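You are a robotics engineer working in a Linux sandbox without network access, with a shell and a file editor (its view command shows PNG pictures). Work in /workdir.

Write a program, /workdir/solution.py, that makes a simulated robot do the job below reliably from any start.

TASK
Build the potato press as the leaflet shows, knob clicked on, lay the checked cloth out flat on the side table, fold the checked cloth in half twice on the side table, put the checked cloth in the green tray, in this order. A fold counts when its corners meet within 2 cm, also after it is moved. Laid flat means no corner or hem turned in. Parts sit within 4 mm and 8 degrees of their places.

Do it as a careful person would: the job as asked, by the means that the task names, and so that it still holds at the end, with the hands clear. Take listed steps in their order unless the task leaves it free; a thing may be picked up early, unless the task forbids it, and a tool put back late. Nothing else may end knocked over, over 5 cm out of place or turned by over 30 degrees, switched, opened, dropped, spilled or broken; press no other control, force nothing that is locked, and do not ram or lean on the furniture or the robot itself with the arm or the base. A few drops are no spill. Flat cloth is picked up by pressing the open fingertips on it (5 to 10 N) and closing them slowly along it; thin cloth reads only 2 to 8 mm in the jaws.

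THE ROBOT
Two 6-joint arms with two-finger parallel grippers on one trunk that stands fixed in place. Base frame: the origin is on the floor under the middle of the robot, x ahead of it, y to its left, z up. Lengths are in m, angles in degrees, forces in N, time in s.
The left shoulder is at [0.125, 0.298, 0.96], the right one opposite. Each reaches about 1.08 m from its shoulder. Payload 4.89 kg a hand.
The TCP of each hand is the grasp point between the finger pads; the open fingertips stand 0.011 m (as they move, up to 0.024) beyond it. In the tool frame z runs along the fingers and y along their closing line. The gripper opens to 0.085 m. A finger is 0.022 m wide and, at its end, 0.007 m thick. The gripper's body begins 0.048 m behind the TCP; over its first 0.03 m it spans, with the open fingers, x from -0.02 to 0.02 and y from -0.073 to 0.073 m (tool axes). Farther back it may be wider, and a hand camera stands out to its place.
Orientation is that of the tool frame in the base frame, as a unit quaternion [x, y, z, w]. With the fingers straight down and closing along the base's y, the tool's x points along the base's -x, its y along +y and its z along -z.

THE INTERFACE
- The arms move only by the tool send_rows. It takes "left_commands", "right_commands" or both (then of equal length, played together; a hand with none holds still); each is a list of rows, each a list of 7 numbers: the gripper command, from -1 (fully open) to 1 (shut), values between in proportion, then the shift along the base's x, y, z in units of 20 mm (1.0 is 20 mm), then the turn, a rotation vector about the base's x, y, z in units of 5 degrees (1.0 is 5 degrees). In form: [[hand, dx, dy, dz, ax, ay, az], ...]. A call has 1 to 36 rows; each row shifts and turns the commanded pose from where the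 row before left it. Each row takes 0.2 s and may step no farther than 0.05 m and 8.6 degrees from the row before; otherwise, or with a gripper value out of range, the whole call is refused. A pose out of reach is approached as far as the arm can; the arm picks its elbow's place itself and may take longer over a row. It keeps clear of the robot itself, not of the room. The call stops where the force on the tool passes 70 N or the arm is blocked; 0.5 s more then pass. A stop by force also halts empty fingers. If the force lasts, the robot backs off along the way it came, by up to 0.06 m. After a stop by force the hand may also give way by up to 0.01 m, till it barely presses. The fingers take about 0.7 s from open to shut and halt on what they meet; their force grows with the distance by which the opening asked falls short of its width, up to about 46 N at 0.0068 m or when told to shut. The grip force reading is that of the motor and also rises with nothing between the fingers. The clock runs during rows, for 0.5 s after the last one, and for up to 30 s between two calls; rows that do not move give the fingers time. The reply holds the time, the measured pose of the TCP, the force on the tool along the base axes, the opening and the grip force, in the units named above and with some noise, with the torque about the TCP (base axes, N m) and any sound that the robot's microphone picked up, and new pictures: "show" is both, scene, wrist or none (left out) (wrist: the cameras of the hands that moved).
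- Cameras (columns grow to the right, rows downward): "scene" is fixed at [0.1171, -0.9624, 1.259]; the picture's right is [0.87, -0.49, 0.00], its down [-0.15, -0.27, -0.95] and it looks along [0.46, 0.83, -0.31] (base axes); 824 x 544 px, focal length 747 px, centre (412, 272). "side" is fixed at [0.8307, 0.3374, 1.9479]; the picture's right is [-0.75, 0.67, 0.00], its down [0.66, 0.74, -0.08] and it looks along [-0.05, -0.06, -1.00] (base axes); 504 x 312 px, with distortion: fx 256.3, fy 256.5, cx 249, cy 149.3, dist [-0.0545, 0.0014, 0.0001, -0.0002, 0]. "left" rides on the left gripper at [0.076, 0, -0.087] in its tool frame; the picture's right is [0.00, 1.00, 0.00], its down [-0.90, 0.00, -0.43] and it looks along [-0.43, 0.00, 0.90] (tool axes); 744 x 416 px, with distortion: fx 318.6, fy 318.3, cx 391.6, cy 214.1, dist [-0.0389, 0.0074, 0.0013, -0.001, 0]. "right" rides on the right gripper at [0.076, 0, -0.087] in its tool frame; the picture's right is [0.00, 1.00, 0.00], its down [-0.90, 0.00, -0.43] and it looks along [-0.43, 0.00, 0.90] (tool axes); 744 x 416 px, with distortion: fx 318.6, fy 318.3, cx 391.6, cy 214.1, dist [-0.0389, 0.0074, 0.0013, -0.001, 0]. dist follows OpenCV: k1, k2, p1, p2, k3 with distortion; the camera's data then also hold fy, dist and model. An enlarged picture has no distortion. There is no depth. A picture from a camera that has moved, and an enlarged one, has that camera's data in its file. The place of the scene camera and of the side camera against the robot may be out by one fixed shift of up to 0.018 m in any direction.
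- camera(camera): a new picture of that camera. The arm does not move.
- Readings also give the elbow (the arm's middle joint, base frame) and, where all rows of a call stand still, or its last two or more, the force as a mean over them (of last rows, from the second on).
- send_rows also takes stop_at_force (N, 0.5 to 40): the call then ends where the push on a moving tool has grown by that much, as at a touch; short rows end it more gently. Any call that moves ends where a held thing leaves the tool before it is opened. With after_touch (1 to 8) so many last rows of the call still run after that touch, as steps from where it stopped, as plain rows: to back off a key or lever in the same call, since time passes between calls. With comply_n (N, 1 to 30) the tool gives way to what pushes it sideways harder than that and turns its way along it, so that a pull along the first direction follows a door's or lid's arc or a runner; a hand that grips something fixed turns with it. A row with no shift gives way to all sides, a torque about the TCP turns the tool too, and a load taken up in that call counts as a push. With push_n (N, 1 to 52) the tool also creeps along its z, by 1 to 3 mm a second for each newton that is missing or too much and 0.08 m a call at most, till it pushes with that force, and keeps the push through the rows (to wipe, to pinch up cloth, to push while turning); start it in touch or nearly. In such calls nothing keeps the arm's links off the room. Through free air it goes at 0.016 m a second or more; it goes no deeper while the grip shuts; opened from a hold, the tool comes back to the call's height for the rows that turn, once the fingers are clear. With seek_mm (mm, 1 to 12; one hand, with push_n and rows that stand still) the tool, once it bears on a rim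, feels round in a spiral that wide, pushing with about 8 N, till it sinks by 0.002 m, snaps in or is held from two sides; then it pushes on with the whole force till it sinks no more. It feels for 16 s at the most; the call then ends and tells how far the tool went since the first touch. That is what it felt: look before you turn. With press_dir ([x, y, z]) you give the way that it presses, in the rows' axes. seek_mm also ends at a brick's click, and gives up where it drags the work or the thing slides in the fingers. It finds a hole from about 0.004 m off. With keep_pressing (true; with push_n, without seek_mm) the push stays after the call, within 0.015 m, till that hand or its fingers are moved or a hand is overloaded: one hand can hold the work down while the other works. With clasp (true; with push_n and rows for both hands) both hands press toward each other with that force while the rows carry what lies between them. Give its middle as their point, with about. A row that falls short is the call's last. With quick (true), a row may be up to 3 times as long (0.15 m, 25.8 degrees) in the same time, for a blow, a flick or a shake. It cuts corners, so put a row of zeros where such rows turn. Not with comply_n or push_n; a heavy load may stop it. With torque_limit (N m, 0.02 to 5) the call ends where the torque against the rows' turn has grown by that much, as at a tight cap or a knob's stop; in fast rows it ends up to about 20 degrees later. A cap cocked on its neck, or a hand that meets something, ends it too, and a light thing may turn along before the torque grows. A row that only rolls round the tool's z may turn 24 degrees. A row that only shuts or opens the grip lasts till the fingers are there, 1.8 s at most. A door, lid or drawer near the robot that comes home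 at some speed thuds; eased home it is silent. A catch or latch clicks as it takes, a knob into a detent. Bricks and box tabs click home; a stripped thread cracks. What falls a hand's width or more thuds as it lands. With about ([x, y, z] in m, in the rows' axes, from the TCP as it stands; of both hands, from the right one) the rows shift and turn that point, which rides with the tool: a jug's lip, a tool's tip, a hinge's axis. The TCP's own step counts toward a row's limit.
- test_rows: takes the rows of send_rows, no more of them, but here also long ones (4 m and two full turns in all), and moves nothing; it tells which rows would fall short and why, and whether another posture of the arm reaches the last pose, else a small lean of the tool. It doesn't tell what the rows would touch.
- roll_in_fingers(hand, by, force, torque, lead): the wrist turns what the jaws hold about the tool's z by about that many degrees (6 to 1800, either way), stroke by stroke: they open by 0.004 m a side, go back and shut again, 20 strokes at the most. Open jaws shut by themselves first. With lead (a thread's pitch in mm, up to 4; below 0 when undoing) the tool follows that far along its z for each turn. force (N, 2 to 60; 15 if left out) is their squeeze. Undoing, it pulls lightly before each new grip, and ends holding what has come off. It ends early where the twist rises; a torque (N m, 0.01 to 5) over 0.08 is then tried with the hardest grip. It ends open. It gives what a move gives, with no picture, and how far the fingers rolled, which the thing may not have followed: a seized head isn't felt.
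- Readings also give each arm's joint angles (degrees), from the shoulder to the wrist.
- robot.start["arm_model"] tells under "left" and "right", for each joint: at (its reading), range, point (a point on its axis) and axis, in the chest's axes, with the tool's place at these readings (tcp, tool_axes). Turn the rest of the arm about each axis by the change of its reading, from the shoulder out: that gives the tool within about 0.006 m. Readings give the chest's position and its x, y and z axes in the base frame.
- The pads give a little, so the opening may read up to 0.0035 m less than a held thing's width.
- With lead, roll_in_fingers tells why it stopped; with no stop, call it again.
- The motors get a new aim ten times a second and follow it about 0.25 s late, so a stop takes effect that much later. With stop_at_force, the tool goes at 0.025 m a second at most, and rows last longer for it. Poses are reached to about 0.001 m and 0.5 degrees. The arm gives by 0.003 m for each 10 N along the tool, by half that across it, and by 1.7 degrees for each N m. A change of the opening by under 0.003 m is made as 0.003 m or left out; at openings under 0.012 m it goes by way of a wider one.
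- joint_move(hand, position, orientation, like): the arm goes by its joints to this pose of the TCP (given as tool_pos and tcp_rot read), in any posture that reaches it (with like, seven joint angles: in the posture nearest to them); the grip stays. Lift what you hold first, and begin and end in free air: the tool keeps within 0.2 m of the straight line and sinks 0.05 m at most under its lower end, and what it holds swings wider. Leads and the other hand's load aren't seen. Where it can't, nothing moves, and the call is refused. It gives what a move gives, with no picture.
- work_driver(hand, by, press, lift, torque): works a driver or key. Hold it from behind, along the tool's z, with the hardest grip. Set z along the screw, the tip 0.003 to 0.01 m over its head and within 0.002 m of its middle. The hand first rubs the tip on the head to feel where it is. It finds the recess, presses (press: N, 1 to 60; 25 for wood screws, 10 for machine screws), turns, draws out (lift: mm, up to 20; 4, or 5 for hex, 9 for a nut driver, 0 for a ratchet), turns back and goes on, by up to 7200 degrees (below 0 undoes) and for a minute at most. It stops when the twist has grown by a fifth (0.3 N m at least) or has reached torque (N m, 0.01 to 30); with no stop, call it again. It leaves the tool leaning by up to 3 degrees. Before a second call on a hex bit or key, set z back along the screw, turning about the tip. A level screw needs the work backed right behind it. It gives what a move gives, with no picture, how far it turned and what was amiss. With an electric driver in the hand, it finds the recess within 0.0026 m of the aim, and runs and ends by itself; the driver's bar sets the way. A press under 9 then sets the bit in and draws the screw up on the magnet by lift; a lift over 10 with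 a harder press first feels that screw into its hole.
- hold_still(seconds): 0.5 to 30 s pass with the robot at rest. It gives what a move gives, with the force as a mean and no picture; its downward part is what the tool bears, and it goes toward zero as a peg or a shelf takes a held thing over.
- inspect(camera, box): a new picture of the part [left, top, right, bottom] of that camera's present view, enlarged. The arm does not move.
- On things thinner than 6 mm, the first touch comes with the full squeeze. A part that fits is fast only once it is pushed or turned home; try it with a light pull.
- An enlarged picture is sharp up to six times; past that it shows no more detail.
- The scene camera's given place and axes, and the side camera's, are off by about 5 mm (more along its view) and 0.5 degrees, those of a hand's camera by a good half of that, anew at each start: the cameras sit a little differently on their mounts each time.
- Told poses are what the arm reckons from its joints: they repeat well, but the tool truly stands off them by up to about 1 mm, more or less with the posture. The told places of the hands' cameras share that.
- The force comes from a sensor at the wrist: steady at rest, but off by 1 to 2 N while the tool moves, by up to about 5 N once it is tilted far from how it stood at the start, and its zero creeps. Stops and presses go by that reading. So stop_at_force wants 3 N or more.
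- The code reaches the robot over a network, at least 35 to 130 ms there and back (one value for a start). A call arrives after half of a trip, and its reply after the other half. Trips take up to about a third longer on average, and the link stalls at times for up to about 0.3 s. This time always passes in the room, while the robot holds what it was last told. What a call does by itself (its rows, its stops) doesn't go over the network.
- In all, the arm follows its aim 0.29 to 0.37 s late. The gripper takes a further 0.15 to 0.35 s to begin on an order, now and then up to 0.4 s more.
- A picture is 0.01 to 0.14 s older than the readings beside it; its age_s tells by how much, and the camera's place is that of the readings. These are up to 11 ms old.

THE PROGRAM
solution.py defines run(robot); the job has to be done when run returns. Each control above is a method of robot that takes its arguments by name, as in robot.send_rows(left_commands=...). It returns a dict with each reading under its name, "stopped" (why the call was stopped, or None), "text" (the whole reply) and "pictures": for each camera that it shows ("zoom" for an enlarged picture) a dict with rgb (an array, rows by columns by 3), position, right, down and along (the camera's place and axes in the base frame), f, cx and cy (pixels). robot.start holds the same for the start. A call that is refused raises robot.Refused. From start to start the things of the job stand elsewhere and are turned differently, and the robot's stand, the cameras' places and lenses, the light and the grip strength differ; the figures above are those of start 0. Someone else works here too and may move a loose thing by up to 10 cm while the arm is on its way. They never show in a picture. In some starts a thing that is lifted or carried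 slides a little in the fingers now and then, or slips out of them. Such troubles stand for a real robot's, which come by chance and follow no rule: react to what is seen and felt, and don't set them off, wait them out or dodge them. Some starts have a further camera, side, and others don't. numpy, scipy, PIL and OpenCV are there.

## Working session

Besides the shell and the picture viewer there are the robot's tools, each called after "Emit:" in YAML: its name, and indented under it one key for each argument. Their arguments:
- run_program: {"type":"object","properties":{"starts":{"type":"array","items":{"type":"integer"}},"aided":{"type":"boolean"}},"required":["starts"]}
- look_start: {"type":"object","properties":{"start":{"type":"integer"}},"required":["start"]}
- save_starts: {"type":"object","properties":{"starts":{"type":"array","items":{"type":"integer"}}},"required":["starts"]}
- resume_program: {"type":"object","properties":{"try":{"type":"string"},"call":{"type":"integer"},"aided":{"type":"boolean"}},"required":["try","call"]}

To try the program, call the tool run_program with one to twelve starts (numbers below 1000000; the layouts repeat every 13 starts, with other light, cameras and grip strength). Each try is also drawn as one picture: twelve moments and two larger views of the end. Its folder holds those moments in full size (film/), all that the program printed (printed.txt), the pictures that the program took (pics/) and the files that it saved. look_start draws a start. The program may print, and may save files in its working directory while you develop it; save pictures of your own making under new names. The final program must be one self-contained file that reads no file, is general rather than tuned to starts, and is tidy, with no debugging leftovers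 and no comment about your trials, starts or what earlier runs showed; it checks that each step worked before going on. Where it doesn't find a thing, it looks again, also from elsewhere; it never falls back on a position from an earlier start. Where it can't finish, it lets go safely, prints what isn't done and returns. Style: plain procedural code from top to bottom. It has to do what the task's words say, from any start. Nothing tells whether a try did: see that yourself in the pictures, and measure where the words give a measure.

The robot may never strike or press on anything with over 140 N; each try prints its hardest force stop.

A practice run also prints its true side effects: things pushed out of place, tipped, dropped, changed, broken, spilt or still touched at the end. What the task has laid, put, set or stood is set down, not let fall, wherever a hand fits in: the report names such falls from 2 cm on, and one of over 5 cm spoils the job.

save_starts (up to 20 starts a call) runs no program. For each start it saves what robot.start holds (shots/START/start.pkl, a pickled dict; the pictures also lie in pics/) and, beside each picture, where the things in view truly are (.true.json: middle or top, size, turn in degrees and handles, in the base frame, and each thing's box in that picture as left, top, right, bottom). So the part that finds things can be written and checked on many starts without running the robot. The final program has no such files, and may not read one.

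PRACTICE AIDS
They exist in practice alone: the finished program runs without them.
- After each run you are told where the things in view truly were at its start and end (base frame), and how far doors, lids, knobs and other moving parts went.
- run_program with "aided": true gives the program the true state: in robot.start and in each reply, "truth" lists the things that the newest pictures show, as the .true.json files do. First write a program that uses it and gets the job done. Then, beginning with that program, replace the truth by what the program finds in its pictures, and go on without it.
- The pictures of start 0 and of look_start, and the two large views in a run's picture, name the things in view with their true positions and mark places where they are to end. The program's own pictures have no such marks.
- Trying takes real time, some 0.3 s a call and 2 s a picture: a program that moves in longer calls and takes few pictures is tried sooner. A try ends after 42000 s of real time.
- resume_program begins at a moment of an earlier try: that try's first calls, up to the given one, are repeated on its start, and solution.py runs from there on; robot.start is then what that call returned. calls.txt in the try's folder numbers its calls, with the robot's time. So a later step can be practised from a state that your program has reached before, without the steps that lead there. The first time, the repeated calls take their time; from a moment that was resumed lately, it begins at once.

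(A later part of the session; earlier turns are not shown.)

```bash
cd /workdir && awk '/OK lay_flat/{p=1} p' runs/017_start78/log.txt | cut -c1-300; ls runs/017_start78; cat dev/sheet.py dev/crop.py
```

```text
OK lay_flat [] 
  234.0 #141 pinch/fold_once 12 l [780,311,860] F[-1,1,1] w50.0 r [769,5,861] F[0,0,0] w50.5  
  235.8 #142 pinch/fold_once 6 l [781,311,745] F[0,0,1] w50.0 r [769,5,745] F[0,0,1] w50.5  
  239.9 #143 set_fingers/pinch/fold_once 12 l [782,311,742] F[-1,0,6] w2.5 r [770,5,742] F[-1,0,8] w2.5  
  241.0 #144 pinch/fold_once 2 l [781,311,759] F[0,1,0] w2.5 r [770,5,758] F[0,0,0] w2.5  
OK pinch [] 
  242.2 #145 fold_once 3 l [782,310,821] F[0,1,1] w2.5 r [769,5,819] F[0,0,0] w2.5  
  pic 37 f1liftl call 146
  pic 38 f1liftr call 147
CLOTH f1lift 0.67 [[658,-2,4],[870,0,10],[893,320,6],[670,323,1]]
  250.3 #148 fold_once 32 l [936,30,748] F[0,0,2] w2.5 r [630,31,748] F[0,0,0] w2.5  
  251.7 #149 set_fingers/release/fold_once 1 l [936,31,748] F[0,0,1] w40.5 r [630,31,748] F[0,0,0] w40.5  
  253.2 #150 release/fold_once 4 l [936,31,827] F[0,1,0] w40.5 r [630,31,828] F[0,0,0] w40.5  
  254.2 #151 raise_hands/park/find_cloth 2 r [629,31,905] F[0,0,0] w40.5  
  256.7 #152 park/find_cloth/fold_once 9 r [551,-300,990] F[0,1,0] w85.3  
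  257.8 #153 raise_hands/search/find_cloth 2 l [936,31,905] F[0,1,0] w40.5  
  260.2 #154 search/find_cloth/fold_once 9 l [713,90,1130] F[0,0,0] w84.8  
  pic 39 findcloth-foldonce call 155
OK cloth_in [] 0.519
OK tray_in [] ([0.9038, -0.1768], 31.7)
  261.3 #156 find_cloth/fold_once 1 l [702,102,1132] F[-1,1,0] w84.8  
  pic 40 findcloth-foldonceZ call 157
CLOTH findcloth-foldonceZ 0.51 [[617,181,9],[632,164,1],[949,181,1],[941,189,2]]
OK cloth_in [] 0.515
OK corners_of [] [[0.6134, 0.0128], [0.6163, 0.1806], [0.9458, 0.1909], [0.9554, 0.021]]
OK sides_of [] [0.1678, 0.3297, 0.1702, 0.3421]
OK fold_once [] 
  264.8 #158 pinch/fold_again 12 l [781,168,859] F[0,0,0] w50.0 r [783,39,859] F[0,0,0] w50.0  
  266.8 #159 pinch/fold_again 6 l [782,168,745] F[0,0,0] w50.0 r [784,39,746] F[0,0,1] w50.0  
  276.2 #160 set_fingers/pinch/fold_again 12 l [783,167,743] F[-1,0,7] w2.5 r [785,39,742] F[0,1,7] w6.7  
  278.7 #161 pinch/fold_again 2 l [782,168,759] F[0,0,1] w2.5 r [784,38,758] F[0,1,0] w3.5  
OK pinch [] 
  280.2 #162 fold_again 1 l [782,168,748] F[0,1,1] w56.0  
  281.1 #163 pinch/fold_again 1 l [781,167,770] F[0,1,-1] w56.0  
  282.3 #164 pinch/fold_again 3 l [782,168,745] F[0,1,1] w56.0  
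  291.2 #165 set_fingers/pinch/fold_again 13 l [783,168,743] F[0,-2,10] w7.3  
  292.8 #166 pinch/fold_again 2 l [782,168,758] F[0,0,0] w4.0  
OK pinch [] 
  294.5 #167 fold_again 5 l [781,168,920] F[0,0,-1] w4.0 r [784,38,920] F[0,1,0] w3.5  
  pic 41 f2hangl call 168
CLOTH f2hang 0.07 [[768,209,67],[776,179,47],[772,190,39],[776,199,68]]
  299.2 #169 move_abreast/fold_again 20 l [592,175,746] F[0,-1,3] w4.0 r [592,46,746] F[-1,-2,3] w3.5  
  pic 42 f2laidr call 170
CLOTH f2laid 0.26 [[705,215,5],[722,188,10],[732,202,14],[705,211,10]]
  300.5 #171 draw_back/fold_again 3 l [592,175,749] F[1,-2,0] w20.0 r [592,46,749] F[-1,-1,2] w20.5  
  302.4 #172 draw_back/fold_again 10 l [534,152,837] F[-2,38,-19] w20.0 r [536,63,834] F[2,-39,20] w20.5  ODD ['right hand out of reach, approached as far as the arm can: row 6 (row 6: the arm would meet the other arm; short by 0.019 m and 5.0 degrees)']
FAIL fold_again [] an arm fell short of its aim
OK give_up_hold [] 
  304.4 #173 raise_hands/park 7 l [536,145,910] F[-1,0,0] w20.0  
  307.5 #174 park 12 l [549,500,990] F[0,0,0] w85.3  
  309.6 #175 raise_hands/park 7 r [535,69,906] F[0,1,0] w20.5  
  312.6 #176 park 12 r [550,-301,989] F[0,1,0] w85.3  
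END 312.6
calls.txt
film
film.png
log.txt
p001_begin.pkl
p002_findparts-calibrate.pkl
p003_calibrate-buildpressZ.pkl
p004_calibrate-buildpressZ.pkl
p005_calibrate-buildpressZ.pkl
p006_calibrate-buildpressZ.pkl
p007_findparts-buildpress.pkl
p008_findparts-buildpress.pkl
p009_take-buildpressZ.pkl
p010_take-buildpress.pkl
p011_aimatpress-putonZ.pkl
p012_sitsinpress-buildpressZ.pkl
p013_findparts-buildpress.pkl
p014_take-buildpressZ.pkl
p015_take-buildpress.pkl
p016_aimatpress-putonZ.pkl
p017_sitsinpress-buildpressZ.pkl
p018_findparts-buildpress.pkl
p019_take-buildpressZ.pkl
p020_take-buildpress.pkl
p021_aimatpress-putonZ.pkl
p022_sitsinpress-buildpressZ.pkl
p023_findparts-buildpress.pkl
p024_take-buildpressZ.pkl
p025_take-buildpress.pkl
p026_aimatpress-putonZ.pkl
p027_sitsinpress-buildpressZ.pkl
p028_.pkl
p029_findtray.pkl
p030_findbuiltpress-makeroomZ.pkl
p031_findcloth-layflat.pkl
p032_findcloth-layflatZ.pkl
p033_findcloth-layflat.pkl
p034_findcloth-layflatZ.pkl
p035_findcloth-layflat.pkl
p036_findcloth-layflatZ.pkl
p037_f1liftl.pkl
p038_f1liftr.pkl
p039_findcloth-foldonce.pkl
p040_findcloth-foldonceZ.pkl
p041_f2hangl.pkl
p042_f2laidr.pkl
pics
printed.txt
solution.py
import sys; sys.path.insert(0,'/workdir/dev')
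from vis import *
import os
run, pats, cols, W = sys.argv[1], sys.argv[2].split(','), int(sys.argv[3]), int(sys.argv[4])
sel = sys.argv[5].split(',') if len(sys.argv) > 5 else None
ims=[]
for d in sorted(glob.glob(f'/workdir/runs/{run}_*'), key=lambda d:int(d.split('start')[-1].split('_')[0])):
    n=d.split('start')[-1]
    if sel and n not in sel: continue
    for f in sorted(glob.glob(d+'/p[0-9]*.pkl')):
        nm=os.path.basename(f)[:-4].split('_',1)[1]
        if nm in pats:
            im=bgr(pickle.load(open(f,'rb'))); im=cv2.resize(im,(W,int(W*im.shape[0]/im.shape[1])),interpolation=cv2.INTER_AREA)
            im=cv2.convertScaleAbs(im,alpha=min(2,200/np.percentile(im.max(2),95)))
            cv2.putText(im,n+' '+os.path.basename(f)[1:-4],(4,14),0,0.45,(0,255,255),1); ims.append(im)
tile(ims,cols); print(len(ims))
"""crop.py RUN tags cols starts x0,y0,x1,y1 scale"""
import sys; sys.path.insert(0,'/workdir/dev')
from vis import *
import os
run, pats, cols = sys.argv[1], sys.argv[2].split(','), int(sys.argv[3]); sel = sys.argv[4].split(','); b = list(map(int, sys.argv[5].split(','))); sc = float(sys.argv[6])
ims=[]
for n in sel:
    for f in sorted(glob.glob(f'/workdir/runs/{run}_start{n}/p[0-9]*.pkl')):
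        nm=os.path.basename(f)[:-4].split('_',1)[1]
        if nm in pats:
            im=bgr(pickle.load(open(f,'rb')))[b[1]:b[3],b[0]:b[2]]; im=cv2.resize(im,None,fx=sc,fy=sc,interpolation=cv2.INTER_CUBIC if sc>1 else cv2.INTER_AREA)
            im=cv2.convertScaleAbs(im,alpha=min(2.5,200/np.percentile(im.max(2),95)))
            cv2.putText(im,n+' '+os.path.basename(f)[1:-4],(4,14),0,0.45,(0,255,255),1); ims.append(im)
tile(ims,cols); print(len(ims))
```

```bash
cd /workdir && python dev/sheet.py 017 findcloth-foldonceZ,f2hangl,f2laidr 3 500 78,81,85,89
```

```text
12
```

View /workdir/m.png

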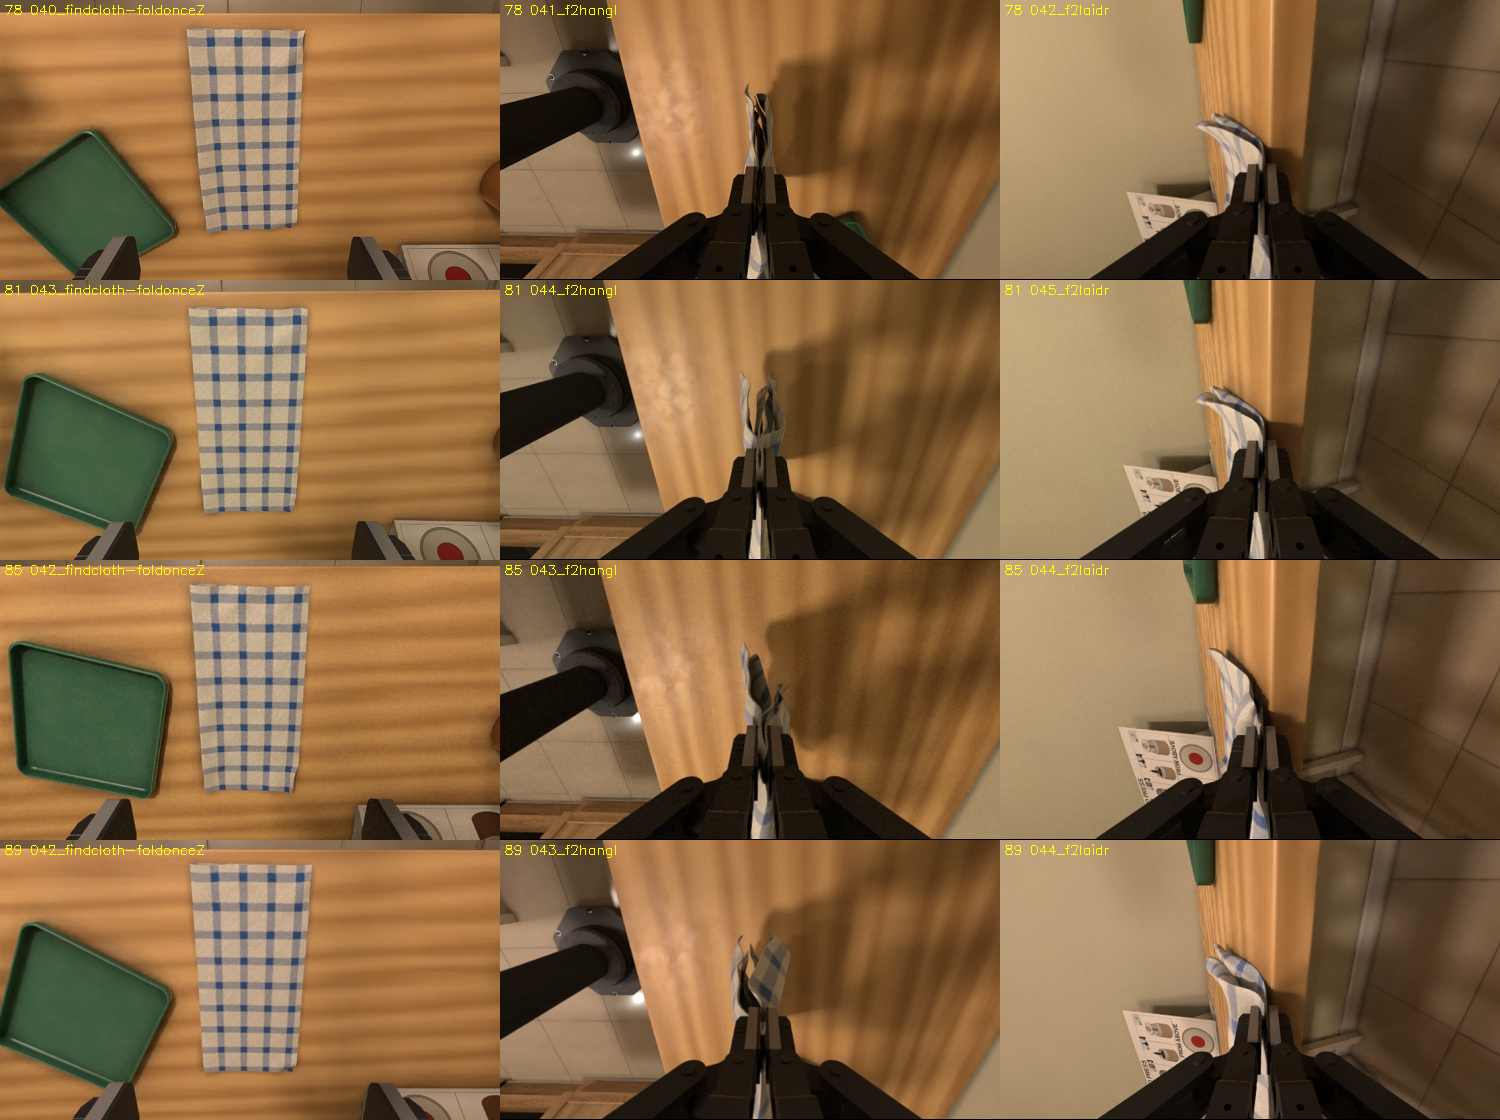

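```bash
cd /workdir && for s in 78 80 81 82 84 85 86 89; do echo "== $s"; awk '/OK lay_flat/{p=1} p' runs/017_start$s/log.txt | grep -E "set_fingers/pinch|pinch/fold_again 2 |f2hang " | cut -c1-200; done; for s in $(ls -d runs/014_*); do echo "== $s"; grep -E "set_fingers/pinch/fold_again|pinch/fold_again 2 |CLOTH f2|CLOTH.*foldonce" $s/log.txt | cut -c1-200; done
```

```text
== 78
  239.9 #143 set_fingers/pinch/fold_once 12 l [782,311,742] F[-1,0,6] w2.5 r [770,5,742] F[-1,0,8] w2.5  
  276.2 #160 set_fingers/pinch/fold_again 12 l [783,167,743] F[-1,0,7] w2.5 r [785,39,742] F[0,1,7] w6.7  
  278.7 #161 pinch/fold_again 2 l [782,168,759] F[0,0,1] w2.5 r [784,38,758] F[0,1,0] w3.5  
  291.2 #165 set_fingers/pinch/fold_again 13 l [783,168,743] F[0,-2,10] w7.3  
  292.8 #166 pinch/fold_again 2 l [782,168,758] F[0,0,0] w4.0  
CLOTH f2hang 0.07 [[768,209,67],[776,179,47],[772,190,39],[776,199,68]]
== 80
  281.8 #168 set_fingers/pinch/fold_once 12 l [771,316,742] F[0,-2,7] w2.3 r [784,12,741] F[2,0,6] w2.3  
  318.1 #185 set_fingers/pinch/fold_again 12 l [783,169,743] F[0,-1,8] w2.3 r [781,40,742] F[1,1,7] w7.6  
  319.2 #186 pinch/fold_again 2 l [783,169,759] F[0,-1,0] w2.3 r [780,40,759] F[1,0,-1] w5.5  
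  327.8 #190 set_fingers/pinch/fold_again 13 l [784,169,743] F[3,-1,10] w3.7  
  328.9 #191 pinch/fold_again 2 l [783,170,757] F[-1,0,0] w3.7  
CLOTH f2hang 0.07 [[762,201,53],[770,179,28],[778,160,27],[780,165,56]]
== 81
  258.9 #152 set_fingers/pinch/fold_once 12 l [777,335,741] F[1,0,7] w2.4 r [789,31,741] F[1,1,6] w2.4  
  298.1 #169 set_fingers/pinch/fold_again 12 l [785,184,742] F[-1,0,7] w2.4 r [783,56,742] F[0,1,7] w3.6  
  299.2 #170 pinch/fold_again 2 l [785,184,758] F[0,1,-1] w2.4 r [783,56,757] F[0,1,0] w3.6  
  307.8 #174 set_fingers/pinch/fold_again 13 l [785,184,742] F[-1,0,11] w3.6  
  308.9 #175 pinch/fold_again 2 l [784,184,756] F[0,0,-2] w3.6  
CLOTH f2hang 0.08 [[761,214,53],[791,191,28],[795,197,27],[794,215,56]]
== 82
  351.2 #185 set_fingers/pinch/fold_once 12 l [776,418,741] F[2,1,8] w2.5 r [780,112,742] F[1,-1,7] w2.5  
  388.7 #202 set_fingers/pinch/fold_again 12 l [782,259,743] F[-1,0,8] w2.5 r [780,133,743] F[1,2,6] w4.7  
  390.4 #203 pinch/fold_again 2 l [781,260,759] F[1,-1,0] w2.5 r [780,132,758] F[0,1,0] w2.5  
  403.1 #207 set_fingers/pinch/fold_again 13 l [782,260,742] F[1,-1,9] w3.2 r [780,134,742] F[-2,1,10] w5.1  
  404.2 #208 pinch/fold_again 2 l [781,261,757] F[0,0,0] w3.2 r [780,133,755] F[0,1,0] w5.1  
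CLOTH f2hang 0.08 [[776,264,50],[770,256,46],[784,240,40],[782,264,64]]
== 84
  369.1 #200 set_fingers/pinch/fold_once 12 l [776,379,743] F[1,0,7] w2.4 r [794,75,742] F[0,2,7] w2.4  
  404.6 #217 set_fingers/pinch/fold_again 12 l [786,222,743] F[-3,0,7] w2.4 r [785,94,743] F[1,1,7] w6.9  
  406.3 #218 pinch/fold_again 2 l [785,223,759] F[0,0,-1] w2.4 r [784,94,758] F[0,0,0] w2.8  
  415.4 #222 set_fingers/pinch/fold_again 13 l [787,222,744] F[0,-1,11] w3.6 r [786,94,742] F[1,0,10] w4.8  
  416.5 #223 pinch/fold_again 2 l [785,223,758] F[0,0,0] w3.6 r [784,94,756] F[0,0,0] w4.3  
CLOTH f2hang 0.06 [[779,237,45],[789,214,46],[785,200,29],[788,211,28]]
== 85
  285.7 #163 set_fingers/pinch/fold_once 12 l [775,406,742] F[1,1,6] w2.4 r [794,104,742] F[0,0,7] w2.4  
  325.3 #180 set_fingers/pinch/fold_again 12 l [791,260,743] F[-2,0,8] w4.4 r [787,131,742] F[0,2,6] w6.8  
  327.0 #181 pinch/fold_again 2 l [790,261,759] F[0,0,0] w2.4 r [787,131,758] F[0,-1,0] w3.2  
  339.6 #185 set_fingers/pinch/fold_again 13 l [791,259,743] F[-1,-1,10] w5.6  
  340.7 #186 pinch/fold_again 2 l [790,260,757] F[0,-1,-1] w5.2  
CLOTH f2hang 0.09 [[769,294,50],[782,280,47],[813,239,34],[822,245,53]]
== 86
  252.3 #143 set_fingers/pinch/fold_once 12 l [780,307,742] F[0,1,7] w2.4 r [782,0,741] F[2,1,7] w2.4  
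  287.4 #160 set_fingers/pinch/fold_again 12 l [784,173,743] F[0,-1,7] w2.4 r [782,45,742] F[1,1,7] w5.1  
  288.5 #161 pinch/fold_again 2 l [783,174,759] F[1,0,-1] w2.4 r [781,44,758] F[1,1,0] w5.1  
  297.2 #165 set_fingers/pinch/fold_again 13 l [785,174,743] F[0,0,10] w3.5  
  298.2 #166 pinch/fold_again 2 l [784,173,757] F[1,0,0] w3.5  
CLOTH f2hang 0.07 [[779,224,78],[784,191,58],[783,189,31],[779,200,68]]
== 89
  268.1 #155 set_fingers/pinch/fold_once 12 l [783,391,742] F[-1,0,7] w2.4 r [792,86,742] F[0,0,7] w2.4  
  308.3 #172 set_fingers/pinch/fold_again 12 l [783,241,743] F[1,0,8] w2.4 r [782,114,742] F[1,3,5] w3.2  
  309.5 #173 pinch/fold_again 2 l [782,243,760] F[1,0,0] w2.4 r [781,113,759] F[-1,1,-1] w3.2  
  318.4 #177 set_fingers/pinch/fold_again 13 l [784,242,743] F[1,0,10] w2.9  
  319.6 #178 pinch/fold_again 2 l [783,242,757] F[1,0,0] w2.9  
CLOTH f2hang 0.09 [[760,267,60],[763,241,32],[766,251,31],[788,267,74]]
== runs/014_start65
CLOTH findcloth-foldonceZ 0.49 [[615,177,1],[953,173,1],[952,180,9],[623,176,3]]
  340.3 #198 set_fingers/pinch/fold_again 12 l [786,163,743] F[-2,1,7] w4.0 r [783,34,742] F[0,1,6] w3.5  
  341.4 #199 pinch/fold_again 2 l [786,163,759] F[0,0,0] w4.0 r [782,33,758] F[0,0,0] w3.5  
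CLOTH f2laid 0.25 [[745,187,3],[745,185,4],[741,192,14],[734,186,1]]
== runs/014_start66
CLOTH findcloth-foldonceZ 0.53 [[955,174,1],[618,172,4],[614,179,6],[949,171,15]]
  330.1 #181 set_fingers/pinch/fold_again 12 l [784,161,743] F[1,-1,7] w3.2 r [783,31,742] F[-1,-1,9] w3.6  
  331.2 #182 pinch/fold_again 2 l [783,161,759] F[0,-1,0] w3.2 r [783,31,757] F[0,1,0] w3.2  
== runs/014_start67
CLOTH findcloth-foldonceZ 0.5 [[613,180,1],[951,180,1],[951,186,8],[618,182,1]]
  559.8 #300 set_fingers/pinch/fold_again 12 l [786,167,743] F[1,-1,7] w2.9 r [785,40,743] F[-2,1,7] w3.5  
  560.9 #301 pinch/fold_again 2 l [785,168,759] F[-1,0,-1] w2.9 r [784,39,758] F[0,2,-1] w3.5  
CLOTH f2laid 0.27 [[749,192,4],[754,182,4],[740,200,12],[740,196,4]]
== runs/014_start68
== runs/014_start69
== runs/014_start70
== runs/014_start71
== runs/014_start72
== runs/014_start73
CLOTH findcloth-foldonceZ 0.49 [[616,184,1],[936,170,1],[952,192,14],[623,188,2]]
  310.9 #183 set_fingers/pinch/fold_again 12 l [785,173,743] F[1,0,7] w3.2 r [782,47,743] F[-1,1,7] w2.0  
  311.9 #184 pinch/fold_again 2 l [784,174,760] F[0,0,-1] w3.2 r [782,46,758] F[0,1,-1] w2.0  
== runs/014_start74
== runs/014_start75
== runs/014_start76
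```

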